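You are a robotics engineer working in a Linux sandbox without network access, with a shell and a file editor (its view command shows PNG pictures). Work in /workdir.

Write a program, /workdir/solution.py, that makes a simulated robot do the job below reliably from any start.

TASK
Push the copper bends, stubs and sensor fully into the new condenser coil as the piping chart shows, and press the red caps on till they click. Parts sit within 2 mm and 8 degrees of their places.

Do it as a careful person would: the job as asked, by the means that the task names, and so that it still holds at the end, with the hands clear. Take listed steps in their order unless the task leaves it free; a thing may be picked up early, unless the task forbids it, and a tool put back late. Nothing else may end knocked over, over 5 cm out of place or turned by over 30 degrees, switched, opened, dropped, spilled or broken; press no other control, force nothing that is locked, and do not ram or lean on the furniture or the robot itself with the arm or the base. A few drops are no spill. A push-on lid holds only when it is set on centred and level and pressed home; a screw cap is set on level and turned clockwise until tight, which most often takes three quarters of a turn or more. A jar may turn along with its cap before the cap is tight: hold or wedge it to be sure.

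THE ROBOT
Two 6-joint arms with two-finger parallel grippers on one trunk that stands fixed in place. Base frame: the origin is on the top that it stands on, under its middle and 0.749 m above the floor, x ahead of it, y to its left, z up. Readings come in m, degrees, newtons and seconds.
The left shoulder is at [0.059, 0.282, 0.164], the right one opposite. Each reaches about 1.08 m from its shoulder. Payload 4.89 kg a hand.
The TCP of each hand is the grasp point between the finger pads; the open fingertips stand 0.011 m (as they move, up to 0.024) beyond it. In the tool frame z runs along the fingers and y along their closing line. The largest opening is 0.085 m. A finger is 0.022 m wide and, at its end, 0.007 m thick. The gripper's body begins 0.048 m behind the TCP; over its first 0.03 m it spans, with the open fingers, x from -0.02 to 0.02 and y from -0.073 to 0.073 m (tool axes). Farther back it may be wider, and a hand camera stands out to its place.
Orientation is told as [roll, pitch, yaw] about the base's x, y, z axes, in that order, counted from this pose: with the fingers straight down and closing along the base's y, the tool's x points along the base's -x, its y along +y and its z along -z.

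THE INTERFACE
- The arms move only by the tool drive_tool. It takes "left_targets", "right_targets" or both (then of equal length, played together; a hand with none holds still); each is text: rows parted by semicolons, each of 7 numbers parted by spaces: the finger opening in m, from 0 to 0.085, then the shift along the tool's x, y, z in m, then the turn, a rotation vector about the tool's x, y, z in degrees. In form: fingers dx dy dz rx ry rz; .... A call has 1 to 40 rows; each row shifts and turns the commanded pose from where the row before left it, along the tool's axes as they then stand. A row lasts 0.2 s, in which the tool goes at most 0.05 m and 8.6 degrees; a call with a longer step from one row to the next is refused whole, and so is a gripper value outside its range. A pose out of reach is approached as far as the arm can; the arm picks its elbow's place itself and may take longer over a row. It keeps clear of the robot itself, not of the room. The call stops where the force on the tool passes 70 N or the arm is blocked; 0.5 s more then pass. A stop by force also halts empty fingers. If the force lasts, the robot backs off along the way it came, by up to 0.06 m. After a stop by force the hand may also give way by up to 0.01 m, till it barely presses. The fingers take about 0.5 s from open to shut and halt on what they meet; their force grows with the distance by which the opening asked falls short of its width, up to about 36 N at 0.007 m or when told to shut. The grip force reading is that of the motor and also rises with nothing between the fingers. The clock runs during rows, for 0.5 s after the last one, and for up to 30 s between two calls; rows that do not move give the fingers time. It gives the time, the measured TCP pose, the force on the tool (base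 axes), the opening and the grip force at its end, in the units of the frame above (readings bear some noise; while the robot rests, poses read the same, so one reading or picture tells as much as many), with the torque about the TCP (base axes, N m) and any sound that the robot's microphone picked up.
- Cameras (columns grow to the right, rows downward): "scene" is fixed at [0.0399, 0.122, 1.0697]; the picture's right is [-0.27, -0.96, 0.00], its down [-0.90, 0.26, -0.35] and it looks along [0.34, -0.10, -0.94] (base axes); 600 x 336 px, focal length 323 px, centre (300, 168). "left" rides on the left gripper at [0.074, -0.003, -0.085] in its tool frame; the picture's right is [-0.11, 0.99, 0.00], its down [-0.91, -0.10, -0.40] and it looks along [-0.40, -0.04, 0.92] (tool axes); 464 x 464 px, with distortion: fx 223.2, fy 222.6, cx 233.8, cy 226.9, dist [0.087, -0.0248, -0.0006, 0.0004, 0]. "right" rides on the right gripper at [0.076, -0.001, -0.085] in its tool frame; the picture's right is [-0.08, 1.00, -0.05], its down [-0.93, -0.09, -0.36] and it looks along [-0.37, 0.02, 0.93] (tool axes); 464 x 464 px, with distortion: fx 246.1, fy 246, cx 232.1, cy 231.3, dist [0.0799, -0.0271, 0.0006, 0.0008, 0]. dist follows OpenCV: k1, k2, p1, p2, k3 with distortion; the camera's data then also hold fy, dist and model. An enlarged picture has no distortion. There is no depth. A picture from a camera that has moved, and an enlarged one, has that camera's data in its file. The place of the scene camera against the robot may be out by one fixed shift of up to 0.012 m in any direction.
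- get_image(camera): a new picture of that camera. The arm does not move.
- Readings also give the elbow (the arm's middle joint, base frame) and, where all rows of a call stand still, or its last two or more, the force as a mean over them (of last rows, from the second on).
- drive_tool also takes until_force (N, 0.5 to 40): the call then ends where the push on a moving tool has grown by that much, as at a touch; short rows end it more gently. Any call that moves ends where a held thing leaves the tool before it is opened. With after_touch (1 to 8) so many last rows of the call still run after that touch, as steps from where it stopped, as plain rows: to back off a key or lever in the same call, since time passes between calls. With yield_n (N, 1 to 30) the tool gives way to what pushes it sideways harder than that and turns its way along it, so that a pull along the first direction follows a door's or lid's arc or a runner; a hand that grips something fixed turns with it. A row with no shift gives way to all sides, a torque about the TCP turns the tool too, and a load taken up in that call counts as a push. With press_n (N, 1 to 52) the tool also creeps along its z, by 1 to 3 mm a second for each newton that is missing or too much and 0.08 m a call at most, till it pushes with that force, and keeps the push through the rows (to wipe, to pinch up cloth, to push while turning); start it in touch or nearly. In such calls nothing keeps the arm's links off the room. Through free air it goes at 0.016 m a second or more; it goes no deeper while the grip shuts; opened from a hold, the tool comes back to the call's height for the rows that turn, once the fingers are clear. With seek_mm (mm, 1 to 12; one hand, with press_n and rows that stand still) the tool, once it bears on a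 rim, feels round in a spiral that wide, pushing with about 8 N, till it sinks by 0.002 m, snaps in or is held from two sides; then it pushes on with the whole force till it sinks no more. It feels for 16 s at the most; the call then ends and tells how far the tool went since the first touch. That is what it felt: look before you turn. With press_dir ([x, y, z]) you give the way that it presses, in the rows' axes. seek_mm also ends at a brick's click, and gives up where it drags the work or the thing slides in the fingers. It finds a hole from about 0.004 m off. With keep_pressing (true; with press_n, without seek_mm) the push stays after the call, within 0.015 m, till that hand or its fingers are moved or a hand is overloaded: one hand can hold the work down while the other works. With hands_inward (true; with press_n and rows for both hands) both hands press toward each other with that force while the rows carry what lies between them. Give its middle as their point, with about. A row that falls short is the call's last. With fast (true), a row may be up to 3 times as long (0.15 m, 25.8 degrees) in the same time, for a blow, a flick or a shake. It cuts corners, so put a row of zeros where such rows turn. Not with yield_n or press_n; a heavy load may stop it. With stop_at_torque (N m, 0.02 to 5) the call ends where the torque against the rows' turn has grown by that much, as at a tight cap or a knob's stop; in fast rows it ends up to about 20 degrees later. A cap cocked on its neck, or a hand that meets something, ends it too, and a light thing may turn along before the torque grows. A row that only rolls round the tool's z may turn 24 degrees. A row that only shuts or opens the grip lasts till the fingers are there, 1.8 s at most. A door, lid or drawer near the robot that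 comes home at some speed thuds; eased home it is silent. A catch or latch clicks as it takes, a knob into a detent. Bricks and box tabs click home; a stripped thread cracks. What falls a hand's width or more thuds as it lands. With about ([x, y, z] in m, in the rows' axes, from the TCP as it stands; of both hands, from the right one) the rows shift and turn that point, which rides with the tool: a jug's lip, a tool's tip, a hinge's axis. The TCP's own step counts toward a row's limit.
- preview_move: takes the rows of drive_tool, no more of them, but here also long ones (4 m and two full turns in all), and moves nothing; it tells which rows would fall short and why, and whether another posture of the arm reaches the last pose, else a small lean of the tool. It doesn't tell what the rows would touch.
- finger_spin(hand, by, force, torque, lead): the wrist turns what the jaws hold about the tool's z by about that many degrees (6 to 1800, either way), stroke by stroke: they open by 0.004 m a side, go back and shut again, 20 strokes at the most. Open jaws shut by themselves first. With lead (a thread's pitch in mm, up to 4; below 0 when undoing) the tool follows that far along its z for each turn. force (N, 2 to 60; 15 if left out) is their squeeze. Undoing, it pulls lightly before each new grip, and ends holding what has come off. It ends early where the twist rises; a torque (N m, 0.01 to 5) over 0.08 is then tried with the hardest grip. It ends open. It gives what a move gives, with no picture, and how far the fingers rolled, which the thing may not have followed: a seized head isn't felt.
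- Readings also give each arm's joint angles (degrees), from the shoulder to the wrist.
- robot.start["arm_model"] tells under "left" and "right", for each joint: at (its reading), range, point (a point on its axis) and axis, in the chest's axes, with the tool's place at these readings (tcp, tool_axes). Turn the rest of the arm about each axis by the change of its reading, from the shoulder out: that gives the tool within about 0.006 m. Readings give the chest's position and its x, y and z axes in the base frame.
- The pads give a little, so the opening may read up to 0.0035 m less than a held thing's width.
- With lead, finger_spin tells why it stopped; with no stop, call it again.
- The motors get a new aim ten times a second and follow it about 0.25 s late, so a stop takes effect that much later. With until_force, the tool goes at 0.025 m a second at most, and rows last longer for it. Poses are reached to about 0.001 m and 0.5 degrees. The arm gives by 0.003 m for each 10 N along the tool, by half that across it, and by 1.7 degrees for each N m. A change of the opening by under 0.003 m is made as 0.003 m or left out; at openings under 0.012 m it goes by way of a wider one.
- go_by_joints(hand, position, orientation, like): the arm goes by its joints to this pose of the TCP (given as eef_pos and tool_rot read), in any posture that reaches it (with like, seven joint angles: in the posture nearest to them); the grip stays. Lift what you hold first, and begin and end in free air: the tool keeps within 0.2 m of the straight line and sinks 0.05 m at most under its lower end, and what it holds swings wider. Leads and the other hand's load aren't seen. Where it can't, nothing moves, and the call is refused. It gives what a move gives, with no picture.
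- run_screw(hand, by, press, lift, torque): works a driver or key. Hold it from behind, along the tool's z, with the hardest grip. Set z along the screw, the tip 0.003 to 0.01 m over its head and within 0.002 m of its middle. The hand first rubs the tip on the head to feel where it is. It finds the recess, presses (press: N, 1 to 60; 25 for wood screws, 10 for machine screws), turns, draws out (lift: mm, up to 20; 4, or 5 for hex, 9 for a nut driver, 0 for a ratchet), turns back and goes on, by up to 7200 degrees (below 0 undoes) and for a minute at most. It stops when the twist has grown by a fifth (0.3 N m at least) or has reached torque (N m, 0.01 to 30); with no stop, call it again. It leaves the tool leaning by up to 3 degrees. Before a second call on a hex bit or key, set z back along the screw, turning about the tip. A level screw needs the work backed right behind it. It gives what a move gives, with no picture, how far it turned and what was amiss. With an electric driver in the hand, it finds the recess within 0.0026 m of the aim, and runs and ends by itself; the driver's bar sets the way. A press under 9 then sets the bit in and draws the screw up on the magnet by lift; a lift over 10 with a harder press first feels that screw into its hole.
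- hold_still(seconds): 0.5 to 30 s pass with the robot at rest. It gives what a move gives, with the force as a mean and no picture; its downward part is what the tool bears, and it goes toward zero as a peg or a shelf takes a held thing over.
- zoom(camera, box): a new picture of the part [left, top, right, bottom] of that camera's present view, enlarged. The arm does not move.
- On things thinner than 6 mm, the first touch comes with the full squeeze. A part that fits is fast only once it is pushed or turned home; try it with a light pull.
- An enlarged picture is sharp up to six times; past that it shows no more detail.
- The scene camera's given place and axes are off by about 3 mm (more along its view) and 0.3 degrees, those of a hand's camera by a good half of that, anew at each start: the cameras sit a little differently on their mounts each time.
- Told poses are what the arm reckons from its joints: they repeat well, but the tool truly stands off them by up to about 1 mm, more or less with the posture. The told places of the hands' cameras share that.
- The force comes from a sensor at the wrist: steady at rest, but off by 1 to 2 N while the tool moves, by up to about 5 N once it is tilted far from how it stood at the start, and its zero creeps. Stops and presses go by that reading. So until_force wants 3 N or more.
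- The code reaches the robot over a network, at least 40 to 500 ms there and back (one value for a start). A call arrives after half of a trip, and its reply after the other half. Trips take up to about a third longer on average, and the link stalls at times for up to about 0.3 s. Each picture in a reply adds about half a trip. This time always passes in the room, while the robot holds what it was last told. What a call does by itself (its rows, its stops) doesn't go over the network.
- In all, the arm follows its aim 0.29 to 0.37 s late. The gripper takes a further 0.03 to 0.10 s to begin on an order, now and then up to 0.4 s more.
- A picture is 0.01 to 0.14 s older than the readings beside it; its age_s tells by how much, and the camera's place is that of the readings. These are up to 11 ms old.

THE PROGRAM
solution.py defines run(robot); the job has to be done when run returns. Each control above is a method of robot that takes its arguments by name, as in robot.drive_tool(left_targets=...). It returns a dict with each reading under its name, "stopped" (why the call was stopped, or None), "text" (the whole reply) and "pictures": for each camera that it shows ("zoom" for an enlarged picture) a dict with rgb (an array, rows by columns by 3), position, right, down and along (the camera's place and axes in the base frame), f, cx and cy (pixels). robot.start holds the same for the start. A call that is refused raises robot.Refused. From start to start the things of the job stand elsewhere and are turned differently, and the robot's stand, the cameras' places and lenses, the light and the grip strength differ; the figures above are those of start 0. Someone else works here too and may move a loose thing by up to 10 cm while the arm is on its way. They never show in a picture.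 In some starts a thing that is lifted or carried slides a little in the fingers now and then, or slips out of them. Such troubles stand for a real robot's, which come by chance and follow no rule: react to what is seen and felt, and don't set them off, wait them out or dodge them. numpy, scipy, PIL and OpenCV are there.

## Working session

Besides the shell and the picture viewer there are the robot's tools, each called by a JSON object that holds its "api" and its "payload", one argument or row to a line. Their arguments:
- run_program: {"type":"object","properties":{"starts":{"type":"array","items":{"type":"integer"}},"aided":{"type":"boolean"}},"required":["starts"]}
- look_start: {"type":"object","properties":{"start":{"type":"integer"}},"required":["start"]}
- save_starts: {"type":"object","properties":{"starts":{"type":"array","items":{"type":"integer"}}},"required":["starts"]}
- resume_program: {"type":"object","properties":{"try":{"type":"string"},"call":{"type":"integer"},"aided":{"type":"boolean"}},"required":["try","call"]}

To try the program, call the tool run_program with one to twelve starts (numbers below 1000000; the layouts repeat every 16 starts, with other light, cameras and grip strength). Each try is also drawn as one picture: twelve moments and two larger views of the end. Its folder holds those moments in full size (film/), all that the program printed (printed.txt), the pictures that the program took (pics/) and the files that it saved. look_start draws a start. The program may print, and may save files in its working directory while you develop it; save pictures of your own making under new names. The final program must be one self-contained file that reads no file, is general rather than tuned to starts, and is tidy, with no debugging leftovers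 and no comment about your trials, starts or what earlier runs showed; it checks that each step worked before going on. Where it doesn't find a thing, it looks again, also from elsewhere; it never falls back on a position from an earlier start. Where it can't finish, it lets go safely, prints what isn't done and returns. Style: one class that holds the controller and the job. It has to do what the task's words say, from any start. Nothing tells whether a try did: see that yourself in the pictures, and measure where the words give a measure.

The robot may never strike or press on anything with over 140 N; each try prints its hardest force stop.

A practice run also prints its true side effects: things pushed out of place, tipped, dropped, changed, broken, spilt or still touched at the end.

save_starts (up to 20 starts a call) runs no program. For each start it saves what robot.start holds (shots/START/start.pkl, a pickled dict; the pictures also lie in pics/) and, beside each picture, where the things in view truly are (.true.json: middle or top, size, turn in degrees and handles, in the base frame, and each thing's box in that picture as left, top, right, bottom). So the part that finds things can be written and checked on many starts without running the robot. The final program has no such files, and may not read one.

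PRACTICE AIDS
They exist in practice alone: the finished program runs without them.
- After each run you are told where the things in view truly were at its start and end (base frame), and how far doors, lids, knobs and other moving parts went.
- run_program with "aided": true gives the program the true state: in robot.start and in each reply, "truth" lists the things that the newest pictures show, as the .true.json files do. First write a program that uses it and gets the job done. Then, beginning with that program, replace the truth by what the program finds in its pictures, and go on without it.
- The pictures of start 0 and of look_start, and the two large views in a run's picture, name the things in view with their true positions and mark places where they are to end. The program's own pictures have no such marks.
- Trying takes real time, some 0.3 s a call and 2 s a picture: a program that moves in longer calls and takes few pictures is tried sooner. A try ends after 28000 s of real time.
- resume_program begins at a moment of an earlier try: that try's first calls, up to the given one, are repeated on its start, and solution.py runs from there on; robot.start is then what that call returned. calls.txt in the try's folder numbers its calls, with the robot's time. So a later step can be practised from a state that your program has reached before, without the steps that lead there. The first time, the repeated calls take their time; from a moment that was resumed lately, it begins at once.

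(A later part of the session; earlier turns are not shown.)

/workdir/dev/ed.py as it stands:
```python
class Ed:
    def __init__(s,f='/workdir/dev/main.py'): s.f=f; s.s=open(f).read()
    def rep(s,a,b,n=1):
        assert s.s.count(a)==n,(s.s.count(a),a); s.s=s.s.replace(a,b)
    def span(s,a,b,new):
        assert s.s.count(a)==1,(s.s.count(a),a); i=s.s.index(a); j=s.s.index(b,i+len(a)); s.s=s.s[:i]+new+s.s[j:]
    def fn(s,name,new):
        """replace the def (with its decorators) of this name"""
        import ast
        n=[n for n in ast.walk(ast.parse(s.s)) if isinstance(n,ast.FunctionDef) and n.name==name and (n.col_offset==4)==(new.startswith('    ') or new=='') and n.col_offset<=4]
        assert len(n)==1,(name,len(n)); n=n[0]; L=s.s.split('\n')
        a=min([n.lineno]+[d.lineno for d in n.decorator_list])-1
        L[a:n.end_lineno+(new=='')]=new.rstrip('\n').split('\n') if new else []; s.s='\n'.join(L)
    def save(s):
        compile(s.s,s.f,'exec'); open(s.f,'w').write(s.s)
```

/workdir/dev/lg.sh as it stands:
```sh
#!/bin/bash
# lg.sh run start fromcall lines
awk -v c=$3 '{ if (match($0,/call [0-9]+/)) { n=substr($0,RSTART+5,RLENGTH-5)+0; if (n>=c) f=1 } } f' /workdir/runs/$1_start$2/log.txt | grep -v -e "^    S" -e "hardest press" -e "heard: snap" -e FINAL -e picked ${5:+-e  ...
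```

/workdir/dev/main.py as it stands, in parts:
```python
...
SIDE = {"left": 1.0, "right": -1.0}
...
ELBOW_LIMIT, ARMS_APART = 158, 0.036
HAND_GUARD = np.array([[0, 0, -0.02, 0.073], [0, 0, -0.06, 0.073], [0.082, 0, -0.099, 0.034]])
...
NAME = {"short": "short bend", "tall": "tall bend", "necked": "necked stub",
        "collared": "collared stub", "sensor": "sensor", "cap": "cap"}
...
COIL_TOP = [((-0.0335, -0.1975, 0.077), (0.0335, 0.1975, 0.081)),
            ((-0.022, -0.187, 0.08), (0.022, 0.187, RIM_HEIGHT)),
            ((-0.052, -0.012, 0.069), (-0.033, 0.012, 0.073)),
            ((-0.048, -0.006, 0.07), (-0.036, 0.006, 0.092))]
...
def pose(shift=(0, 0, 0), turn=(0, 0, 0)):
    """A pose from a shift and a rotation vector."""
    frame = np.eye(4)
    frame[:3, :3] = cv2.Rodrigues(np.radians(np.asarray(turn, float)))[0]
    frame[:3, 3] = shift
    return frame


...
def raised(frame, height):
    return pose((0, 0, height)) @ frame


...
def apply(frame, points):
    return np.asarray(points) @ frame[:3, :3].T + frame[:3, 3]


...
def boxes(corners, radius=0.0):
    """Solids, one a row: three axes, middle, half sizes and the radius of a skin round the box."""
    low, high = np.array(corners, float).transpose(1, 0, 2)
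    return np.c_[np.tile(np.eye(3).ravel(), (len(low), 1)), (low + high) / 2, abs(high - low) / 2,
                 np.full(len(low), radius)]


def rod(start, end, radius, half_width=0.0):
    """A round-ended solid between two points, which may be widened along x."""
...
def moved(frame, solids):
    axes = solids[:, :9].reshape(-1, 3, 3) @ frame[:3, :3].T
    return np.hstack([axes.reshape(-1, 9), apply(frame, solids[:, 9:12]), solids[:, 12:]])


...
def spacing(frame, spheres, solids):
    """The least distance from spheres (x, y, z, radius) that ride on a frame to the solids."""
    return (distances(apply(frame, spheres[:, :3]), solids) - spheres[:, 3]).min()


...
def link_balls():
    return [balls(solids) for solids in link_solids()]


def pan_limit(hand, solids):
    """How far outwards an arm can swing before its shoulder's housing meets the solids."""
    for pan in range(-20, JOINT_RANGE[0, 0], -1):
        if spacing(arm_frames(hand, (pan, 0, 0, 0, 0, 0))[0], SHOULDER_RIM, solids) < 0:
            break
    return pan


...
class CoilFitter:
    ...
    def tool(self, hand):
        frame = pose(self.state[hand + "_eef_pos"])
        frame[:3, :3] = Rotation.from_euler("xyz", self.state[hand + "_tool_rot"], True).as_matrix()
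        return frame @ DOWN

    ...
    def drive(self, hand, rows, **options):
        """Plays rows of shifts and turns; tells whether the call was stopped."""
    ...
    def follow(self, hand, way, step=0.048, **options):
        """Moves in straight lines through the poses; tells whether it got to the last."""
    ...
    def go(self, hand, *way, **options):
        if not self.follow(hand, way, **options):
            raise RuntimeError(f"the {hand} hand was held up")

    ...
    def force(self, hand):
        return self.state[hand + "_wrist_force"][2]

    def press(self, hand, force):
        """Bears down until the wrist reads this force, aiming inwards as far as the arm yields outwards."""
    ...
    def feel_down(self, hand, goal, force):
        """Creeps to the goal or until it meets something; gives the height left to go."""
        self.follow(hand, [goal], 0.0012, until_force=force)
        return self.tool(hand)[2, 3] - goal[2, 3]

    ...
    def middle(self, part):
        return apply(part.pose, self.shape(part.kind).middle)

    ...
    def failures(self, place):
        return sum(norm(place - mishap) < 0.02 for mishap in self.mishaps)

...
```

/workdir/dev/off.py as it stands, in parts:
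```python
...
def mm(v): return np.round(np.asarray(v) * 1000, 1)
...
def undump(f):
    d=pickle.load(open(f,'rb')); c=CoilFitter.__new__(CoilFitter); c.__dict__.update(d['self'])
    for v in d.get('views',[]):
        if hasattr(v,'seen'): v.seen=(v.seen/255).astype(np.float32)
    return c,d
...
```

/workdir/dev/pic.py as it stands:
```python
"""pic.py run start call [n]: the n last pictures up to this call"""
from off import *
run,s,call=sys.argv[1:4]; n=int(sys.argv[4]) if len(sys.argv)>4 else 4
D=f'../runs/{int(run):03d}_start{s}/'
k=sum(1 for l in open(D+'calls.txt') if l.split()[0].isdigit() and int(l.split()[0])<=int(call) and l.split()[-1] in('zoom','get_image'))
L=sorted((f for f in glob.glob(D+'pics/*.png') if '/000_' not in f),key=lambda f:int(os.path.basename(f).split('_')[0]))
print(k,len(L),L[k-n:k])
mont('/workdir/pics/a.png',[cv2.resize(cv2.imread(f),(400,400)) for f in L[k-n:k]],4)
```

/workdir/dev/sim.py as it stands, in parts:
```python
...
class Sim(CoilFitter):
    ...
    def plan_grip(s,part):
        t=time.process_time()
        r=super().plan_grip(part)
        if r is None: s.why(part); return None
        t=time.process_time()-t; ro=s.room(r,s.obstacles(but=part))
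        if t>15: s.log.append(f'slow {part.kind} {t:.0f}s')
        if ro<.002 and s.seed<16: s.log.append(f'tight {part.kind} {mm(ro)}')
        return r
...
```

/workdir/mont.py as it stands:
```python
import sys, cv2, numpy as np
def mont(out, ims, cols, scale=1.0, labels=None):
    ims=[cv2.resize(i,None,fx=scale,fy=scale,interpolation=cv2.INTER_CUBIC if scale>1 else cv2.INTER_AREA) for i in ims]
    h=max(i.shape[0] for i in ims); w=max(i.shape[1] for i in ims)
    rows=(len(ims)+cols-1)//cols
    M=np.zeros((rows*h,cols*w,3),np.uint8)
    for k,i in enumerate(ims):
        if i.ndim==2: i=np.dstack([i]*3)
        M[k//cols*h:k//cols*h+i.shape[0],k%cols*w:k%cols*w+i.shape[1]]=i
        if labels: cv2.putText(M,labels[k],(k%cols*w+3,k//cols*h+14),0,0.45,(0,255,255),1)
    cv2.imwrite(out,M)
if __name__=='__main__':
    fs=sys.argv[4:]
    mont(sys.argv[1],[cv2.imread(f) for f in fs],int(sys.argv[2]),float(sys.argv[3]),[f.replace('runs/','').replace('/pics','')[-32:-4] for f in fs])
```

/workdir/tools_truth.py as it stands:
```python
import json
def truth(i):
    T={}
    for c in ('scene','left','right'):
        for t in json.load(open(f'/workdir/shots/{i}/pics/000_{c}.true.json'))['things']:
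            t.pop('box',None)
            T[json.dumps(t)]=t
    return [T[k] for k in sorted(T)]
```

View /workdir/pics/a.png

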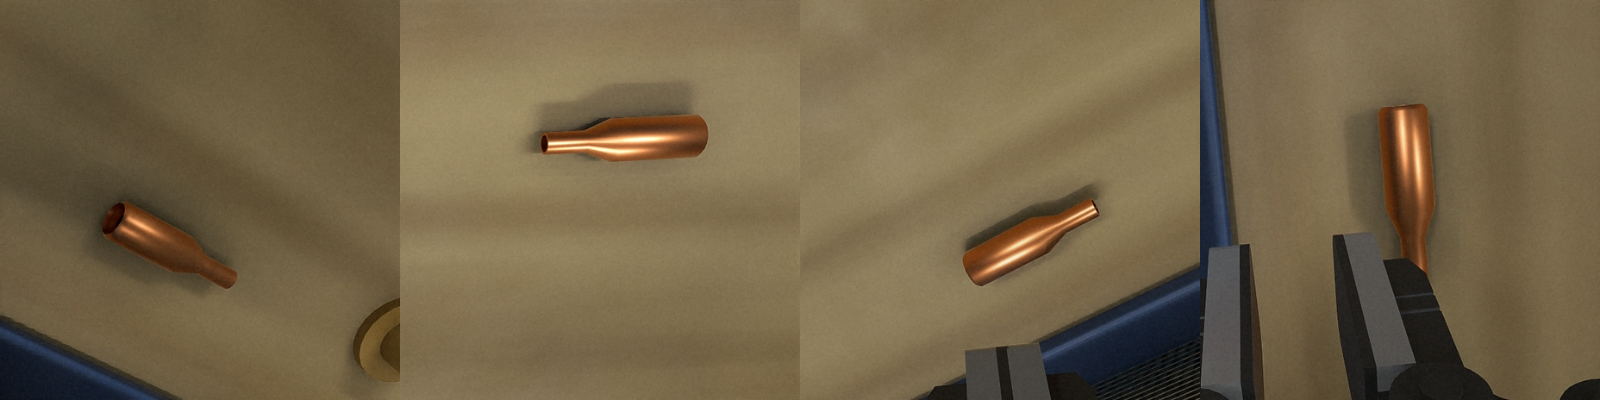

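```bash
cd /workdir/dev && for f in ../runs/0{09,1}*_start*/log.txt; do grep -H -B1 "passed its limit" $f | cut -c9-190; done; echo; grep -h "  pick " ../runs/01*/log.txt | wc -l; ./lg.sh 016 24 0 400 1| grep -n -B3 "pick, go\|'pick', 'go'" | head -60
```

```text
010_start0/log.txt-  backoff [-0.1  0.2  0.4]
010_start0/log.txt:   STOP call 143 stopped in row 5 (left hand): the force on the tool passed its limit at 70 N (the readings are from after the stop); the commanded pose is now the
012_start12/log.txt-  press short left from [ 0.2 -0.4 -0.2] to [ 0.1 -0.2 -0.7] [-1.1, -1.2, 21.5] 
012_start12/log.txt:   STOP call 97 stopped in row 5 (left hand): the force on the tool passed its limit at 70 N (the readings are from after the stop); the commanded pose is now the

012_start12/log.txt-  press short right from [-0.3  0.6 -0.1] to [-0.6  0.5 -0.5] [-5.6, -3.4, 27.1] 
012_start12/log.txt:   STOP call 275 stopped in row 5 (right hand): the force on the tool passed its limit at 70 N (the readings are from after the stop); the commanded pose is now t
012_start5/log.txt-  press short left from [ 0.1  0.2 -0.3] to [-0.   0.3 -0.8] [-2.8, 0.6, 22.7] 
012_start5/log.txt:   STOP call 96 stopped in row 6 (left hand): the force on the tool passed its limit at 70 N (the readings are from after the stop); the commanded pose is now the 
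012_start7/log.txt-  pick left w 6.1 cost -0.0 tooltilt 1 room 10.5 q [ 27.  18. 117. 135.  91.  25.] call 604
012_start7/log.txt:   STOP call 609 stopped in row 1 (left hand): the force on the tool passed its limit at 70 N (the readings are from after the stop); the commanded pose is now the
014_start13/log.txt-  feel [-0.1  0.1  0.5] [-0.2, -0.6, 1.0]
014_start13/log.txt:   STOP call 262 stopped in row 4 (right hand): the force on the tool passed its limit at 70 N (the readings are from after the stop); the commanded pose is now t
014_start16/log.txt-  feel [0.7 0.2 0.2] [0.6, -0.7, 1.0]
014_start16/log.txt:   STOP call 98 stopped in row 3 (left hand): the force on the tool passed its limit at 70 N (the readings are from after the stop); the commanded pose is now the
014_start18/log.txt-  feel [-2.6  0.9 -2.9] [-5.1, 2.8, 15.4]
014_start18/log.txt:   STOP call 151 stopped in row 9 (left hand): the force on the tool passed its limit at 70 N (the readings are from after the stop); the commanded pose is now th
014_start20/log.txt-   NOTE call 955 t 1774.6 ['heard: snap']
014_start20/log.txt:   STOP call 957 stopped in row 3 (right hand): the force on the tool passed its limit at 70 N (the readings are from after the stop); the commanded pose is now t
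014_start21/log.txt-  feel [ 0.1 -0.1 -0.3] [2.3, -0.2, 0.5]
014_start21/log.txt:   STOP call 205 stopped in row 3 (right hand): the force on the tool passed its limit at 70 N (the readings are from after the stop); the commanded pose is now t
014_start22/log.txt-  feel [-0.3  0.4  0.9] [-0.1, 0.1, 1.6]
014_start22/log.txt:   STOP call 99 stopped in row 1 (left hand): the force on the tool passed its limit at 70 N (the readings are from after the stop); the commanded pose is now the
015_start21/log.txt-  feel [-0.2  1.4 -2.1] [2.0, -0.3, 1.1]
015_start21/log.txt:   STOP call 190 stopped in row 5 (right hand): the force on the tool passed its limit at 70 N (the readings are from after the stop); the commanded pose is now t
016_start19/log.txt-  feel [0.5 0.1 0.4] [-0.5, 0.0, 1.2]
016_start19/log.txt:   STOP call 252 stopped in row 4 (right hand): the force on the tool passed its limit at 70 N (the readings are from after the stop); the commanded pose is now t
016_start21/log.txt-  pick right w 6.3 cost 4.7 tooltilt 21 room 8.7 q [ 46.  -0. 143. 130. 107. -38.] call 557
016_start21/log.txt:   STOP call 562 stopped in row 1 (right hand): the force on the tool passed its limit at 70 N (the readings are from after the stop); the commanded pose is now t
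016_start29/log.txt-  feel [ 0.4 -0.1  0.3] [0.2, -0.1, 1.5]
016_start29/log.txt:   STOP call 368 stopped in row 5 (left hand): the force on the tool passed its limit at 70 N (the readings are from after the stop); the commanded pose is now th

795
46- fit 26 2 q 0.63 short at [663.2 208.3 4.4] tilt 89.6 ERR [ 1.2 1.3 -0.6] truetilt 90 dyaw -1.8
47- fit 27 3 q 0.61 short at [663.1 208.2 4.5] tilt 89.4 ERR [ 1.1 1.2 -0.5] truetilt 90 dyaw -1.8
48- pick left w 12.1 cost 9.3 tooltilt 18 room 5.0 q [ 13. 31. 105. 144. 107. -101.] call 302
49:SETBACK the left hand was held up call 307 t 616.4 ['pick', 'pick', 'go']
--
51- fit 29 2 q 0.65 short at [663.9 208.6 4.8] tilt 89.3 ERR [ 0.9 1.6 -0.2] truetilt 90 dyaw 0.1
52- fit 30 3 q 0.64 short at [663.9 208.6 4.8] tilt 89.4 ERR [ 0.9 1.6 -0.2] truetilt 90 dyaw -0.1
53- pick left w 12.1 cost 12.1 tooltilt 18 room 5.7 q [ 13. 31. 106. 145. 107. -101.] call 314
54:SETBACK the left hand was held up call 317 t 671.6 ['pick', 'pick', 'go']
--
163- fit 88 2 q 0.63 short at [664.6 203.8 5. ] tilt 89.2 ERR [ 0.6 0.8 -0. ] truetilt 90 dyaw 0.2
164- fit 89 3 q 0.64 short at [664.5 203.8 5. ] tilt 89.5 ERR [0.5 0.8 0. ] truetilt 90 dyaw -0.8
165- pick left w 12.1 cost 9.4 tooltilt 20 room 1.5 q [ 14. 31. 107. 148. 108. -106.] call 808
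166:SETBACK the left hand was held up call 812 t 1680.0 ['pick', 'pick', 'go']
--
168- fit 91 2 q 0.68 short at [662.8 194.1 4.3] tilt 89.5 ERR [ 0.8 0.1 -0.7] truetilt 90 dyaw -1.2
169- fit 92 3 q 0.67 short at [662.8 194. 4.1] tilt 89.7 ERR [ 0.8 0. -0.9] truetilt 90 dyaw -0.0
170- pick left w 12.1 cost 12.1 tooltilt 16 room 4.1 q [ 12. 31. 106. 146. 103. -111.] call 821
171:SETBACK the left hand was held up call 825 t 1741.9 ['pick', 'pick', 'go']
--
173- fit 94 2 q 0.65 short at [660.4 189.8 5. ] tilt 89.4 ERR [0.4 0.8 0. ] truetilt 90 dyaw -0.4
174- fit 95 3 q 0.67 short at [660.4 189.9 5.1] tilt 90.2 ERR [0.4 0.9 0.1] truetilt 90 dyaw -1.2
175- pick left w 12.1 cost 8.9 tooltilt 20 room 4.4 q [ 12. 30. 111. 157. 101. 61.] call 832
176:SETBACK the left hand was held up call 835 t 1785.2 ['pick', 'pick', 'go']
--
178- fit 97 2 q 0.67 short at [659.6 189.8 5.6] tilt 90.4 ERR [0.6 0.8 0.6] truetilt 90 dyaw -0.5
179- fit 98 3 q 0.67 short at [659.3 189.9 6.1] tilt 91.0 ERR [0.3 0.9 1.1] truetilt 90 dyaw -1.1
180- pick right w 12.1 cost 11.2 tooltilt 17 room 7.9 q [ 40. 54. 63. 133. 96. -12.] call 842
181:SETBACK the right hand was held up call 847 t 1835.3 ['pick', 'pick', 'go']
```

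```bash
cd /workdir/dev && python3 pic.py 16 24 307 4 && python3 - <<'E'
from off import *
for f in sorted(glob.glob('../runs/016_start24/*_setback.pkl')):
    c,d=undump(f)
    if d['call'] in (307,317,812,825,835,847):
        h=c.worker; g=c.tried[-1]; tl=c.tool(h)
        print(d['call'],h,'tool-grip',mm((tl-g.tool)[:3,3]),'F',c.state[h+'_wrist_force'],'T',c.state[h+'_torque'],'tip',mm(apply(inv(c.work)@tl,(0,0,.024))),'chart',mm(apply(inv(c.chart)@tl,(0,0,.024))),str(c.state['stopped'])[:60])
E
```

```text
81 363 ['../runs/016_start24/pics/340_zoom.png', '../runs/016_start24/pics/342_zoom.png', '../runs/016_start24/pics/345_zoom.png', '../runs/016_start24/pics/350_zoom.png']
307 left tool-grip [-0.5 -0.1 21.6] F [1.7, -0.7, 0.9] T [0.08, 0.16, 0.06] tip [293.1 303.9  26.7] chart [ 61.6 319.1  66.4] stopped in row 4 (left hand): the force on the tool changed 
317 left tool-grip [-1.8 -0.1  4.8] F [1.3, -0.4, 1.5] T [0.06, 0.23, 0.08] tip [292.5 304.9  10.2] chart [ 69.3 320.   51.9] stopped in row 4 (left hand): the force on the tool changed 
812 left tool-grip [ 0.1 -0.5  7.9] F [1.7, -0.6, 0.4] T [0.05, 0.21, 0.07] tip [296.3 298.7  12.9] chart [ 71.5 314.1  56.2] stopped in row 4 (left hand): the force on the tool changed 
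825 left tool-grip [-0.6  0.5 10.6] F [2.0, -1.2, 0.1] T [0.18, 0.25, 0.08] tip [296.5 291.5  15. ] chart [ 71.1 306.9  58.4] stopped in row 4 (left hand): the force on the tool changed 
835 left tool-grip [-0.9  1.5 12.2] F [1.4, -0.7, 0.0] T [0.09, 0.15, 0.05] tip [297.6 290.7  18.7] chart [ 70.2 306.2  62.1] stopped in row 4 (left hand): the force on the tool changed 
847 right tool-grip [-0.7  0.5  4.1] F [-1.8, 3.5, 8.6] T [-0.23, 0.04, -0.05] tip [295.3 287.3  10.6] chart [ 72.4 302.6  54. ] None
```

View /workdir/pics/a.png

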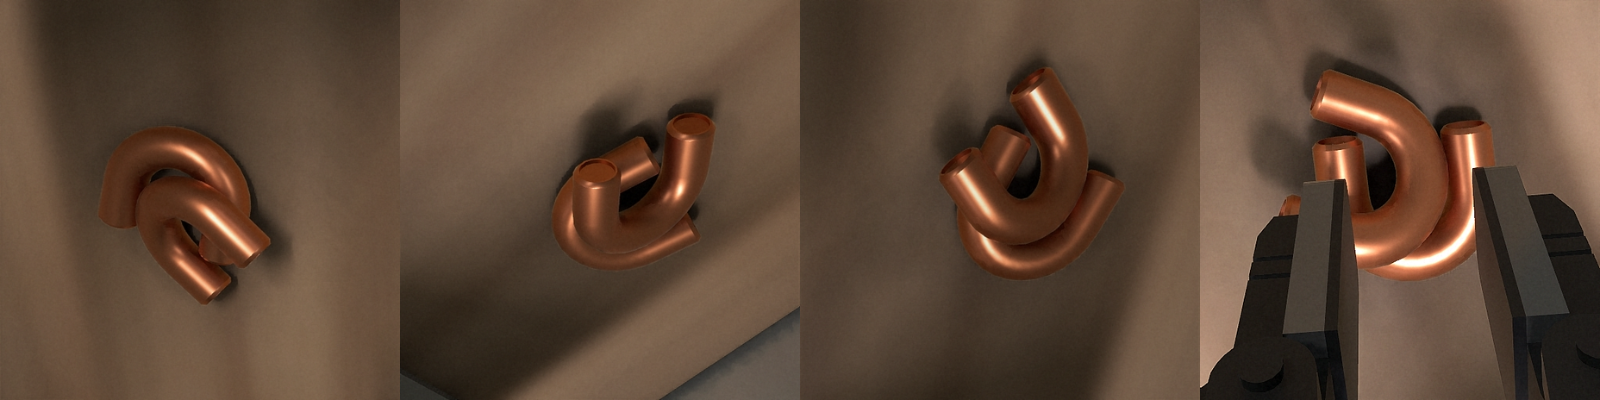

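```bash
cd /workdir/dev && ./lg.sh 016 24 0 46 1 | grep -v "^ fit\|^ held\|coil\|chart" | cut -c1-140; grep -A16 "^survey" ../runs/016_start24/log.txt | grep -E "^survey|short" | cut -c1-110 | head -40
```

```text
survey 7 call 76 cpu 17.7
HANDLE short [246.2 285.5 17.1] call 76 t 108.0 cpu 21
 pick left w 12.1 cost 0.4 tooltilt 16 room 7.4 q [ 19. -20. 156. 135. 106. 94.] call 80
 NOTE call 88 t 146.7 ['heard: thud, thud']
SETBACK INJECTED drop of short at [ 63. 144. 224.4] call 89 t 148.0 ['measure_held']
survey 10 call 114 cpu 18.8
HANDLE short [518.1 232.8 17.1] call 114 t 175.4 cpu 42
 pick left w 12.1 cost -0.3 tooltilt 0 room 20.1 q [ 7. 15. 122. 137. 90. -73.] call 118
 insert front 1-back 1 tooltilt 3 room 13.1 call 129
HANDLE short [ 438.4 -113.9 17.1] call 142 t 246.9 cpu 44
 pick right w 12.1 cost 0.2 tooltilt 0 room 11.2 q [ 23. 14. 124. 138. 90. 113.] call 146
 insert front 12-back 12 tooltilt 0 room 13.5 call 158
HANDLE short [ 323.6 -476.9 17.1] call 171 t 303.5 cpu 46
 pick right w 12.1 cost -1.4 tooltilt 0 room 10.8 q [-42. -20. 155. 135. 90. -7.] call 175
 insert back 10-back 11 tooltilt 0 room 14.7 call 185
HANDLE short [ 497. -394.4 17.1] call 198 t 352.0 cpu 47
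 pick right w 12.1 cost -1.1 tooltilt 0 room 32.7 q [-15. 8. 131. 139. 90. -65.] call 202
 insert front 9-back 9 tooltilt 1 room 14.3 call 212
 STOP call 217 stopped in row 3 (right hand): it sank and bears again, or is held from two sides; the commanded pose is now the measured one
 NOTE call 217 t 384.7 ['the right tool went since the first touch: [-0.0007, -0.0006, -0.0068]']
HANDLE short [655.2 217. 4.7] call 228 t 401.0 cpu 49
 DRAG right tooltilt 9 [-34.6 20. 0. ] call 234
SETBACK the right hand was held up call 237 t 442.2 ['drag', 'go']
HANDLE short [ 409. -482.4 17.1] call 238 t 445.0 cpu 64
 pick right w 12.1 cost -1.3 tooltilt 0 room 33.0 q [-32. -3. 143. 140. 90. -98.] call 242
 insert front 8-back 7 tooltilt 1 room 14.4 call 253
HANDLE short [ 275.7 -480.7 17.1] call 267 t 504.9 cpu 66
 pick right w 12.1 cost -0.4 tooltilt 15 room 11.5 q [-62. -26. 154. 114. 84. 24.] call 271
 insert front 6-back 5 tooltilt 15 room 12.2 call 281
HANDLE short [655.1 211.5 5.8] call 295 t 555.3 cpu 67
survey 7 call 76 cpu 17.7
    S 0.88 short at [246.2 285.5  17.1] tilt 0.0 ERR [ 0.2 -0.5 -0.9] truetilt 0 dyaw 0.0
    S 0.80 short at [ 275.5 -480.8   17.1] tilt 0.0 ERR [-0.5  1.2 -0.9] truetilt 0 dyaw -3.0
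    S 0.82 short at [ 323.1 -477.4   17.1] tilt 0.0 ERR [ 0.1 -0.4 -0.9] truetilt 0 dyaw 5.0
    S 0.81 short at [ 409.1 -482.7   17.1] tilt 0.0 ERR [ 0.1  0.3 -0.9] truetilt 0 dyaw -6.0
    S 0.83 short at [ 438.7 -114.5   17.1] tilt 0.0 ERR [ 0.7 -0.5 -0.9] truetilt 0 dyaw 0.0
survey 10 call 114 cpu 18.8
    S 0.82 short at [ 275.7 -480.7   17.1] tilt 0.0 ERR [-0.3  1.3 -0.9] truetilt 0 dyaw -3.0
    S 0.83 short at [ 323.6 -476.9   17.1] tilt 0.0 ERR [ 0.6  0.1 -0.9] truetilt 0 dyaw 5.0
    S 0.79 short at [ 409.  -482.4   17.1] tilt 0.0 ERR [-0.   0.6 -0.9] truetilt 0 dyaw -6.0
    S 0.81 short at [ 438.4 -113.9   17.1] tilt 0.0 ERR [ 0.4  0.1 -0.9] truetilt 0 dyaw 0.0
    S 0.82 short at [518.1 232.8  17.1] tilt 0.0 ERR [ 0.1  0.8 -0.9] truetilt 0 dyaw 4.0
survey 32 call 344 cpu 13.7
    S 0.54 short at [664.2 210.3   4.7] tilt 90.0 ERR [ 0.2  7.3 -0.3] truetilt 90 dyaw -32.0
survey 33 call 368 cpu 13.5
    S 0.55 short at [662.7 208.2   8.7] tilt 90.0 ERR [-1.3  5.2  3.7] truetilt 90 dyaw -17.0
survey 59 call 471 cpu 15.6
    S 0.55 short at [663.  208.7   8.7] tilt 90.0 ERR [ 1.  -6.3 -2.3] truetilt 102 dyaw 79.0
survey 62 call 510 cpu 11.7
    S 0.54 short at [664.2 208.2   4.7] tilt 90.0 ERR [ 0.2  5.2 -0.3] truetilt 90 dyaw -17.0
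survey 67 call 580 cpu 12.3
    S 0.53 short at [662.4 210.8   8.7] tilt 90.0 ERR [ 0.4 -4.2 -2.3] truetilt 102 dyaw -26.0
survey 73 call 648 cpu 12.1
    S 0.55 short at [665.2 210.9   4.7] tilt 90.0 ERR [ 1.2  7.9 -0.3] truetilt 90 dyaw 58.0
survey 100 call 874 cpu 9.0
    S 0.53 short at [658.7 190.4   8.7] tilt 90.0 ERR [-3.3 -7.6 -1.3] truetilt 114 dyaw 35.0
survey 101 call 898 cpu 9.0
    S 0.53 short at [658.4 190.1   8.7] tilt 90.0 ERR [-3.6 -7.9 -1.3] truetilt 114 dyaw 35.0
survey 123 call 981 cpu 10.1
    S 0.53 short at [659.9 190.    4.7] tilt 90.0 ERR [ 3.9  8.  -0.3] truetilt 90 dyaw -24.0
survey 126 call 1020 cpu 8.1
    S 0.52 short at [658.4 190.3   8.7] tilt 90.0 ERR [-3.6 -7.7 -1.3] truetilt 114 dyaw 35.0
survey 129 call 1058 cpu 8.4
    S 0.52 short at [657.9 189.7   8.7] tilt 90.0 ERR [1.9 7.7 3.7] truetilt 90 dyaw -24.0
```

```bash
cd /workdir/dev && awk '/^survey 7/,/^HANDLE/' ../runs/016_start24/log.txt | grep short | cut -c1-100; awk '/^survey 10 /,/^HANDLE/' ../runs/016_start24/log.txt | grep short | cut -c1-100; grep -n "INJECTED\|slipped\|thud" ../runs/016_start24/log.txt | cut -c1-120
```

```text
    S 0.88 short at [246.2 285.5  17.1] tilt 0.0 ERR [ 0.2 -0.5 -0.9] truetilt 0 dyaw 0.0
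    S 0.80 short at [ 275.5 -480.8   17.1] tilt 0.0 ERR [-0.5  1.2 -0.9] truetilt 0 dyaw -3.0
    S 0.82 short at [ 323.1 -477.4   17.1] tilt 0.0 ERR [ 0.1 -0.4 -0.9] truetilt 0 dyaw 5.0
    S 0.81 short at [ 409.1 -482.7   17.1] tilt 0.0 ERR [ 0.1  0.3 -0.9] truetilt 0 dyaw -6.0
    S 0.83 short at [ 438.7 -114.5   17.1] tilt 0.0 ERR [ 0.7 -0.5 -0.9] truetilt 0 dyaw 0.0
    S 0.82 short at [518.4 232.2  17.1] tilt 0.0 ERR [ 0.4  0.2 -0.9] truetilt 0 dyaw 4.0
    S 0.80 short at [ 497.5 -394.4   17.1] tilt 0.0 ERR [-0.5  0.6 -0.9] truetilt 0 dyaw -5.0
    S 0.83 short at [603.5 191.6  17.1] tilt 0.0 ERR [ 0.5  0.6 -0.9] truetilt 0 dyaw -1.0
HANDLE short [246.2 285.5  17.1] call 76 t 108.0 cpu 21
    S 0.55 short at [665.2 210.9   4.7] tilt 90.0 ERR [ 1.2  7.9 -0.3] truetilt 90 dyaw 58.0
    S 0.82 short at [ 275.7 -480.7   17.1] tilt 0.0 ERR [-0.3  1.3 -0.9] truetilt 0 dyaw -3.0
    S 0.83 short at [ 323.6 -476.9   17.1] tilt 0.0 ERR [ 0.6  0.1 -0.9] truetilt 0 dyaw 5.0
    S 0.79 short at [ 409.  -482.4   17.1] tilt 0.0 ERR [-0.   0.6 -0.9] truetilt 0 dyaw -6.0
    S 0.81 short at [ 438.4 -113.9   17.1] tilt 0.0 ERR [ 0.4  0.1 -0.9] truetilt 0 dyaw 0.0
    S 0.82 short at [518.1 232.8  17.1] tilt 0.0 ERR [ 0.1  0.8 -0.9] truetilt 0 dyaw 4.0
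    S 0.80 short at [ 497.  -394.4   17.1] tilt 0.0 ERR [-1.   0.6 -0.9] truetilt 0 dyaw -5.0
    S 0.59 short at [655.2 217.    4.7] tilt 90.0 ERR [ 0.2  7.  -0.3] truetilt 90 dyaw -24.0
HANDLE short [518.1 232.8  17.1] call 114 t 175.4 cpu 42
36:   NOTE call 88 t 146.7 ['heard: thud, thud']
37:SETBACK INJECTED drop of short at [ 63.  144.  224.4] call 89 t 148.0 ['handle', 'handle', 'measure_held']
224:SETBACK INJECTED drop of tall at [ 64.1 279.5 149.5] call 484 t 1035.8 ['handle', 'handle', 'measure_held']
253:   NOTE call 552 t 1160.7 ['heard: thud']
254:SETBACK INJECTED drop of necked at [105.8  -1.8 164.7] call 553 t 1162.0 ['handle', 'handle', 'measure_held']
286:   NOTE call 623 t 1281.1 ['heard: thud']
287:SETBACK the collared stub has slipped call 623 t 1281.1 ['handle', 'handle', 'insert', 'insert', 'travel', 'go', 'fo
439:   NOTE call 993 t 2166.3 ['heard: thud']
440:SETBACK INJECTED drop of cap at [118.8  11.2 182. ] call 994 t 2167.6 ['handle', 'handle', 'measure_held']
457:SETBACK INJECTED drop of cap at [118.6  11.4  88.8] call 1032 t 2232.9 ['handle', 'handle', 'measure_held']
```

```bash
cd /workdir/dev && cat drops.py; python3 drops.py '01[2-6]_*' 2>&1 | grep -v INJ | cut -c1-170 | head -50
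```

```text
from off import *
import re
for dd in sorted(glob.glob('../runs/'+sys.argv[1])):
    c,_=undump(sorted(glob.glob(dd+'/*_chart.pkl'))[0]); W=inv(c.work); prev=[]; cur=None; ev=None; o=[]
    for l in list(open(dd+'/log.txt'))+['']:
        if cur is not None and not l.startswith('    S'):
            if ev:
                new=[(k,p,t) for q,k,p,t in cur if q>.45 and all(norm(p[:2]-x[2][:2])>12 for x in prev)]
                o.append(f"{ev[0]}{'' if ev[1] is None else ' z%.0f'%ev[1][2]}: "+','.join(f"{p[:2].astype(int)} t{t} d{norm(p[:2]-(pk if ev[1] is None else ev[1])[:2]):.0f}" for k,p,t in new if k==ev[0] or len(new)==1))
            prev,cur,ev=cur,None,None
        v=lambda: np.array([float(x) for x in re.search(r'\[([^\]]*)\]',l)[1].split()])
        if l.startswith('survey'): cur=[]
        elif l.startswith('    S'): cur.append((float(l.split()[1]),l.split()[2],1000*apply(W,v()/1000),(re.search(r'truetilt (\d+)',l) or [0,'?'])[1]))
        elif l.startswith('HANDLE'): pk=1000*apply(W,v()/1000); kind=l.split()[1]
        elif 'INJECTED' in l: ev=(l.split()[4],v())
        elif 'has slipped' in l: ev=(kind,None)
    print(dd[8:],' | '.join(o))
012_start1 
Traceback (most recent call last):
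  File "/workdir/dev/drops.py", line 4, in <module>
    c,_=undump(sorted(glob.glob(dd+'/*_chart.pkl'))[0]); W=inv(c.work); prev=[]; cur=None; ev=None; o=[]
               ~~~~~~~~~~~~~~~~~~~~~~~~~~~~~~~~~~~~^^^
IndexError: list index out of range
```

```bash
cd /workdir/dev && sed -i "s/^    c,_=undump/    if not glob.glob(dd+'\/*_chart.pkl'): continue\n    c,_=undump/" drops.py; python3 drops.py '01[2-4]_*' 2>&1 | cut -c1-270 | head -50; for d in ../runs/01[2-6]*; do echo "$(basename $d) picks $(grep -c '  pick ' $d/log.txt) slips: $(grep 'has slipped' $d/log.txt | sed -e "s/.*'handle', 'handle', //" -e "s/'go'.*//" -e "s/['\,]//g"| tr '\n' ';')"; done
```

```text
012_start1 
012_start12 
012_start2 
012_start4 
012_start5 
012_start6 
012_start7 
012_start8 
014_start13 
014_start14 
014_start16 
014_start17 short: [ 169 -266] t90 d184
014_start18 short: [ 162 -194] t90 d60 | short: [ 173 -104] t90 d300
014_start20 short: [-85 247] t0 d62,[-142  104] t90 d100 | tall: [ -10 -219] t109 d100 | necked: [165 -64] t? d407
014_start21 short: [ 211 -369] t90 d32 | short: [ 182 -149] t90 d222 | short: [ 169 -100] t90 d303 | short: [159  68] t90 d473
014_start22 
014_start23 tall: [136 145] t90 d185 | tall: [125  53] t90 d459
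014_start26 short: [ 147 -147] t90 d94 | necked: [  93 -162] t90 d273
014_start27 tall: [142 -15] t90 d334 | tall: [ 248 -422] t90 d36
014_start31 
012_start1 picks 22 slips: 
012_start10 picks 0 slips: 
012_start11 picks 0 slips: 
012_start12 picks 17 slips: 
012_start2 picks 34 slips: 
012_start3 picks 0 slips: 
012_start4 picks 46 slips: 
012_start5 picks 23 slips: 
012_start6 picks 17 slips: 
012_start7 picks 17 slips: 
012_start8 picks 36 slips: 
012_start9 picks 0 slips: 
013_start0 picks  slips: 
013_start1 picks  slips: 
014_start13 picks 18 slips: 
014_start14 picks 20 slips: 
014_start16 picks 13 slips: 
014_start17 picks 28 slips: measure_held travel ;
014_start18 picks 24 slips: measure_held travel ;put_aside set_down set_down travel ;
014_start20 picks 26 slips: put_aside set_down set_down ;measure_held travel ;measure_held travel ;
014_start21 picks 28 slips: pick pick ;put_aside set_down set_down travel ;insert insert travel ;measure_held travel ;
014_start22 picks 17 slips: 
014_start23 picks 29 slips: insert insert travel ;insert insert travel ;
014_start26 picks 27 slips: measure_held travel ;measure_held travel ;
014_start27 picks 22 slips: measure_held travel park ;measure_held travel ;
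014_start31 picks 18 slips: 
015_start14 picks 27 slips: 
015_start16 picks 25 slips: 
015_start20 picks 29 slips: pick pick ;put_aside set_down set_down ;
015_start21 picks 14 slips: measure_held measure_held travel ;measure_held measure_held travel ;
015_start26 picks 24 slips: 
015_start27 picks 22 slips: measure_held measure_held travel ;
016_start19 picks 29 slips: 
016_start21 picks 26 slips: pick pick ;
016_start24 picks 27 slips: insert insert travel ;
016_start25 picks 24 slips: 
016_start28 picks 27 slips: put_aside set_down set_down travel ;insert insert travel ;
016_start29 picks 23 slips: grep: ../runs/013_start0/log.txt: No such file or directory
grep: ../runs/013_start0/log.txt: No such file or directory
grep: ../runs/013_start1/log.txt: No such file or directory
grep: ../runs/013_start1/log.txt: No such file or directory
```

```bash
cd /workdir/dev && python3 - <<'E'
from ed import Ed
e=Ed()
e.rep("ELBOW_LIMIT, ARMS_APART = 158, 0.036","LIFT_LIMIT, ELBOW_LIMIT, ARMS_APART = -45, 158, 0.036")
e.rep("""                   0.015 * min(ELBOW_LIMIT - joints[2], joints[0] - self.pan_limit[hand]))""",
"""                   0.015 * min(joints[0] - self.pan_limit[hand], joints[1] - LIFT_LIMIT,
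                               ELBOW_LIMIT - joints[2]))""")
e.rep("""            self.gap[hand] = gap
            self.drive(hand, np.zeros((2, 6)))
""","""            self.gap[hand] = gap
            if self.drive(hand, np.zeros((2, 6))):
                self.aim[hand] = self.tool(hand)
                self.drive(hand, np.zeros((2, 6)))
""")
e.rep('''        """Slides a part out of a corner in which the fingers cannot close on it."""''','''        """Slides a part out of a corner or a heap in which the fingers cannot close on it."""''')
e.rep("""        self.go(hand, raised(tool, 0.004), until_force=8)
        zero = self.force(hand)
        self.feel_down(hand, raised(tool, -0.005), 3)
        self.press(hand, zero + 6)
""","""        zero = self.force(hand)
        if self.follow(hand, [raised(pose(0.2 * shift) @ tool, 0.02), raised(tool, 0.004)], until_force=5):
            self.feel_down(hand, raised(tool, -0.005), 3)
        self.press(hand, zero + 6)
""")
e.rep("""        grip = self.plan_grip(part)
        if grip is None:""","""        heaped = part.quality < 0.75 and self.failures(self.middle(part)) > 0
        grip = None if heaped and any(norm((apply(tried.tool @ tried.hold, tried.point) - self.middle(part))) < 0.03 for tried in self.tried) else self.plan_grip(part)
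        if grip is None:""")
e.save()
E
sed -n 1,80p sim.py
```

```text
"""kinematic Monte-Carlo of the planner: sim.py first last [slip probability]"""
from off import *
import traceback
from multiprocessing import Pool
LAY=pickle.load(open('/workdir/dev/lay.pkl','rb')); PLANS=[o['plan'] for o in LAY.values() if o['plan']]
PS=float(sys.argv[3]) if len(sys.argv)>3 else 0
class Refused(Exception): pass
class Bot:
    Refused=Refused
    def __init__(s,seed):
        s.start=pickle.load(open(f'/workdir/shots/{seed%56}/start.pkl','rb')); s.st=dict(s.start); s.floor=-1; s.width=0; s.slip=None; s.t=0; s.n=0
    def drive_tool(s,left_targets=None,right_targets=None,until_force=None,**kw):
        h='left' if left_targets else 'right'; stop=None; c=s.c; s.n+=1
        for r in (left_targets or right_targets).split(';'):
            r=[float(x) for x in r.split()]; assert norm(r[1:4])<=.05 and norm(r[4:])<=8.6
            s.cmd[h]=s.cmd[h]@pose(r[1:4],r[4:]); s.t+=.2
            if until_force and s.cmd[h][2,3]<s.floor: s.cmd[h][2,3]=s.floor; stop='touch'; break
            if s.slip and s.t>s.slip and c.held: s.slip=None; s.width=0; c.drop(); s.st[c.worker+'_opening']=0; stop='the held thing left the tool'; break
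        T=s.cmd[h].copy(); f=max(s.floor-T[2,3],0)/.00037; T[2,3]=max(T[2,3],s.floor); s.t+=.7
        q=joints_for(h,T)
        if q is None: c.log.append('UNREACHABLE '+str([f.name for f in traceback.extract_stack()][-7:-1])); q=np.delete(s.st[h+'_joint angles'],2)
        s.st=dict(s.st,**{h+'_eef_pos':T[:3,3],h+'_tool_rot':Rotation.from_matrix((T@DOWN)[:3,:3]).as_euler('xyz',True),h+'_joint angles':np.insert(q,2,0),h+'_opening':max(r[0],s.width if h==c.worker else 0),h+'_wrist_force':[0,0,f],'stopped':stop,'t':s.t})
        return s.st
class Sim(CoilFitter):
    def __init__(s,seed):
        b=Bot(seed); super().__init__(b); b.c=s; b.cmd={h:s.tool(h) for h in SIDE}; s.log=[]; s.rng=r=np.random.default_rng(seed); s.downs=0; s.drops=0
        L=LAY[seed%16]; W=L['work']; s.sc=L['scale']
        s.W=W if seed<16 else pose((r.uniform(.28,.37),r.choice([r.uniform(-.16,.03),r.uniform(-.3,.05)]),r.uniform(-.012,0)),(0,0,r.uniform(-7,7)))
        s.C=L['chart'] if seed<16 and L['chart'] is not None else s.W@pose((r.uniform(.18,.205),r.uniform(-.08,.08),0),(0,0,r.uniform(-4,4)))@pose(turn=(0,30,0))
        s.plan=PLANS[seed%len(PLANS)]; s.L=L; s.W0=W; s.seed=seed
    def populate(s):
        s.T=[]; need=['short']*8+['tall','necked','collared','cap']*2+['sensor']
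        for k,p,yaw,tilt,ft in s.L['parts']:
            if k not in need: continue
            w=apply(inv(s.W0),p); z=ft[0]-s.W0[2,3]; z=.008 if abs(w[0]-.016)<.1 and .24<abs(w[1])<.372 or abs(w[0])<.05 and abs(w[1])<.2 else 0
            st=np.eye(4) if tilt<45 else s.stances(k)[-24]
            F=s.W@inv(s.W0)@pose((*p[:2],s.W0[2,3]+z),(0,0,yaw))@st
            if s.seed<16 or distances(apply(F,s.shape(k).skin[::5]),s.screens()).min()>.012 and norm(abs(F[:2,3])-[.06,.42])>.135 and F[0,3]>.11: s.T.append(SimpleNamespace(kind=k,pose=F)); need.remove(k)
        for k in need:
            while 1:
                F=s.W@pose((s.rng.uniform(-.15,.2),s.rng.uniform(-.42,.42),0),(0,0,s.rng.uniform(0,360)))
                if s.free(k,F)>.03: break
            s.T.append(SimpleNamespace(kind=k,pose=F))
    def free(s,k,F):
        P=s.parts; s.parts=s.T; o=s.obstacles(); s.parts=P
        return distances(apply(F,s.shape(k).skin[::5]),o).min()
    def drop(s):
        k=s.held.kind; p=s.robot.cmd[s.worker][:3,3]; r=s.rng; s.drops+=1; w=apply(inv(s.W),p)
        if abs(w[0])<.04 and abs(w[1])<.2: s.log.append('over coil')
        for i in range(10000):
            st=s.stances(k)[-24] if k!='cap' else [s.stances(k)[-24],np.eye(4),pose((0,0,.017*s.scale),(180,0,0))][r.integers(3)]
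            F=pose((*(p[:2]+r.normal(0,.02+i*1e-4,2)),s.W[2,3]),(0,0,r.uniform(0,360)))@st; w=apply(inv(s.W)@F,s.shape(k).middle)
            if abs(w[0]-.016)<.1 and .245<abs(w[1])<.367: F=raised(F,.0181)
            if s.free(k,F)>0: break
        s.T.append(SimpleNamespace(kind=k,pose=F))
    def look(s,hand,point=None,radius=0): return SimpleNamespace(camera=s.tool(hand)@s.mount[hand])
    def look_down(s,hand,point,radius=None): return s.look(hand)
    def look_at_held(s,hand): return None
    def spot_coil(s,v): return np.r_[s.W[:3,3]+[0,0,RIM_HEIGHT*s.sc],turn_of(s.W)[2],s.sc]
    def fit_coil(s,views,coil,rim=None):
        if rim and len(views)<6: s.log.append(f'calib views {len(views)}')
        return coil,np.eye(4)
    def calibrate(s,h,coil):
        s.robot.floor=coil[2]+fingertip(0)
        try: return super().calibrate(h,coil)
        finally: s.robot.floor=-1
    def locate_chart(s,v): return s.C,None
    def decode_chart(s,f): return s.plan
    def read_chart(s): super().read_chart(); s.populate()
    def find_parts(s,views):
        if len(views)<12: s.log.append(f'survey views {len(views)}')
        return [SimpleNamespace(kind=t.kind,pose=t.pose,quality=.8,examined=False) for t in s.T]
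    def fit_resting(s,point,views):
        t=min(s.T,key=lambda t:norm(s.middle(t)-point)); return SimpleNamespace(kind=t.kind,pose=s.noisy(t.kind,t.pose,.0003,1),quality=.9)
    def noisy(s,k,F,a,b): m=s.shape(k).middle; return F@pose(m)@pose(s.rng.normal(0,a,3),s.rng.normal(0,b,3))@pose(-m)
    def bench_warmth(s,v): return .1
    def fit_held(s,v): return SimpleNamespace(kind=s.held.kind,pose=s.noisy(s.held.kind,s.held.pose,.0004,1),quality=.9)
    def refine(s,k,f,*a): return f
    def edges(s,*a): return [[]]
    def pick(s,part,grip):
```

```bash
cd /workdir/dev && python3 - <<'E'
from ed import Ed
e=Ed()
e.span("        heaped = part.quality","        if grip is None:\n            self.drag","        grip = None if part.blocked and part.quality < 0.75 else self.plan_grip(part)\n")
e.rep("""        self.go(hand, *way[-2::-1], until_force=10)
""","""        part.blocked = not self.follow(hand, way[-2::-1], until_force=10)
        if part.blocked:
            raise RuntimeError(f"the fingers met something on their way to the {NAME[part.kind]}")
""")
e.rep("quality=quality, examined=False)","quality=quality, examined=False, blocked=False)")
e.rep("        self.parts.append(SimpleNamespace(kind=kind, pose=rest.pose, quality=1.0, examined=False))","        self.parts.append(SimpleNamespace(kind=kind, pose=rest.pose, quality=1.0, examined=False, blocked=False))")
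e.rep("        part.pose, part.examined = pose(0.7 * shift) @ part.pose, False","        part.pose, part.examined, part.blocked = pose(0.7 * shift) @ part.pose, False, False")
e.rep("        except RuntimeError as trouble:","        except (RuntimeError, ValueError, cv2.error) as trouble:")
e.save()
E
grep -n -B3 -A6 "part.blocked and" main.py; cat ed.py; (time python3 sim.py 0 16) 2>&1 | cut -c1-200
```

```text
1621-        self.examine(OTHER[hand] if self.failures(self.middle(part)) == 1 else hand, part)
1622-        if part.kind not in kinds or not self.open_slots(part.kind):
1623-            return
1624:        grip = None if part.blocked and part.quality < 0.75 else self.plan_grip(part)
1625-        if grip is None:
1626-            self.drag(part)
1627-            return
1628-        self.pick(part, grip)
1629-        search, _ = self.searches(part.kind, self.obstacles())[0]
1630-        for _ in range(3):
class Ed:
    def __init__(s,f='/workdir/dev/main.py'): s.f=f; s.s=open(f).read()
    def rep(s,a,b,n=1):
        assert s.s.count(a)==n,(s.s.count(a),a); s.s=s.s.replace(a,b)
    def span(s,a,b,new):
        assert s.s.count(a)==1,(s.s.count(a),a); i=s.s.index(a); j=s.s.index(b,i+len(a)); s.s=s.s[:i]+new+s.s[j:]
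    def fn(s,name,new):
        """replace the def (with its decorators) of this name"""
        import ast
        n=[n for n in ast.walk(ast.parse(s.s)) if isinstance(n,ast.FunctionDef) and n.name==name and (n.col_offset==4)==(new.startswith('    ') or new=='') and n.col_offset<=4]
        assert len(n)==1,(name,len(n)); n=n[0]; L=s.s.split('\n')
        a=min([n.lineno]+[d.lineno for d in n.decorator_list])-1
        L[a:n.end_lineno+(new=='')]=new.rstrip('\n').split('\n') if new else []; s.s='\n'.join(L)
    def save(s):
        compile(s.s,s.f,'exec'); open(s.f,'w').write(s.s)
1: home 0 y -0.03 t 99 cpu 2 drops 0 downs 0
     CRASH ~~~^^^^^^^
  File "/workdir/dev/main.py", line 1716, in do_stage
    elif not self.attempt(found[0], *found[1]):
             ~~~~~~~~~~~~^^^^^^^^^^^^^^^^^^^^^
  File "/workdir/dev/sim.py", line 115, in attempt
    try: step(*a); return True
         ~~~~^^^^
  File "/workdir/dev/main.py", line 1624, in handle
    grip = None if part.blocked and part.quality < 0.75 else self.plan_grip(part)
                   ^^^^^^^^^^^^
AttributeError: 'types.SimpleNamespace' object has no attribute 'blocked'


real	0m2.582s
user	0m3.325s
sys	0m1.361s
```

```bash
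cd /workdir/dev && sed -i 's/quality=.8,examined=False/quality=.8,examined=False,blocked=False/' sim.py; (time python3 sim.py 0 16) 2>&1 | cut -c1-200
```

```text
1: home 17 y -0.03 t 802 cpu 14 drops 0 downs 0
0: home 17 y -0.01 t 813 cpu 15 drops 0 downs 0
2: home 17 y -0.03 t 794 cpu 13 drops 0 downs 0
3: home 17 y -0.16 t 831 cpu 14 drops 0 downs 0
4: home 17 y -0.01 t 872 cpu 39 drops 0 downs 2
6: home 17 y -0.04 t 811 cpu 12 drops 0 downs 0
5: home 17 y -0.10 t 882 cpu 64 drops 0 downs 2
8: home 17 y -0.06 t 813 cpu 12 drops 0 downs 0
9: home 17 y -0.15 t 808 cpu 14 drops 0 downs 0
7: home 17 y -0.09 t 896 cpu 42 drops 0 downs 2
11: home 15 y -0.28 t 797 cpu 15 drops 0 downs 0
     the right hand has no room there ['press_home', 'floored', 'press_home', 'easiest'] [ 181. -279.   25.] z[ 0. -0.  1.] base[ 464. -578.]
     the right hand has no room there ['floored', 'press_home', 'easiest'] 
     the left hand has no room there ['floored', 'press_home', 'easiest'] 
12: home 17 y -0.07 t 800 cpu 13 drops 0 downs 0
10: home 17 y -0.15 t 862 cpu 42 drops 0 downs 2
14: home 14 y -0.16 t 735 cpu 14 drops 0 downs 0
     survey views 10
     the right hand has no room there ['press_home', 'floored', 'press_home', 'easiest'] [ 186. -407.   18.] z[ 0. -0.  1.] base[ 443. -557.]
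     the right hand has no room there ['floored', 'press_home', 'easiest'] 
     the left hand has no room there ['floored', 'press_home', 'easiest'] 
     the right hand has no room there ['press_home', 'floored', 'press_home', 'easiest'] [-96. 130.  25.] z[ 0. -0.  1.] base[130. -38.]
15: home 17 y 0.01 t 797 cpu 14 drops 0 downs 0
13: home 17 y -0.06 t 896 cpu 45 drops 0 downs 2
     slow short 16s

real	3m14.252s
user	5m40.558s
sys	0m40.422s
```

```bash
cd /workdir/dev && python3 - <<'E'
from ed import Ed
e=Ed()
e.rep("LIFT_LIMIT, ELBOW_LIMIT, ARMS_APART = -45, 158, 0.036","ELBOW_LIMIT, ARMS_APART = 158, 0.036")
e.rep("""                   3 * spacing(tool, HAND_GUARD, upper_arm), 5 * lowest + 0.0025,
                   0.015 * min(joints[0] - self.pan_limit[hand], joints[1] - LIFT_LIMIT,
                               ELBOW_LIMIT - joints[2]))""",
"""                   spacing(shoulder, link_balls()[0], trunk()) - 0.012,
                   3 * spacing(tool, HAND_GUARD, upper_arm) - max(gap - 0.035, 0), 5 * lowest + 0.0025,
                   0.015 * min(ELBOW_LIMIT - joints[2], joints[0] - self.pan_limit[hand]))""")
e.rep("""@lru_cache(None)
def arm_base(hand):""","""@lru_cache(None)
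def trunk():
    \"\"\"The robot's middle with the mast of its scene camera.\"\"\"
    return np.vstack([boxes([((-0.11, -0.028, 0), (0.078, 0.028, 0.105)),
                             ((-0.055, -0.055, 0), (0.055, 0.055, 0.07))]),
                      rod((0, 0, 0.1), (-0.15, 0, 0.8), 0.025)])


@lru_cache(None)
def arm_base(hand):""")
e.span("        solids = [boxes([((-0.11, -0.028","        if self.coil:\n            solids += [moved(self.work, boxes(np.array(COIL_TOP)","        solids = [trunk()] + [arm_base(hand) for hand in SIDE]\n")
e.save()
E
(time python3 sim.py 0 16) 2>&1 | cut -c1-200
```

```text
1: home 17 y -0.03 t 802 cpu 15 drops 0 downs 0
0: home 17 y -0.01 t 812 cpu 16 drops 0 downs 0
2: home 17 y -0.03 t 794 cpu 14 drops 0 downs 0
3: home 17 y -0.16 t 832 cpu 15 drops 0 downs 0
4: home 17 y -0.01 t 870 cpu 43 drops 0 downs 2
6: home 17 y -0.04 t 809 cpu 14 drops 0 downs 0
5: home 17 y -0.10 t 879 cpu 71 drops 0 downs 2
     slow short 16s
8: home 17 y -0.06 t 813 cpu 14 drops 0 downs 0
9: home 17 y -0.15 t 808 cpu 15 drops 0 downs 0
7: home 17 y -0.09 t 896 cpu 46 drops 0 downs 2
     slow short 16s
11: home 17 y -0.28 t 849 cpu 16 drops 0 downs 0
12: home 17 y -0.07 t 806 cpu 14 drops 0 downs 0
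10: home 17 y -0.15 t 863 cpu 44 drops 0 downs 2
14: home 17 y -0.16 t 791 cpu 14 drops 0 downs 0
     survey views 10
15: home 17 y 0.01 t 795 cpu 13 drops 0 downs 0
13: home 17 y -0.06 t 897 cpu 46 drops 0 downs 2
     slow short 17s

real	3m29.738s
user	6m6.143s
sys	0m42.969s
```

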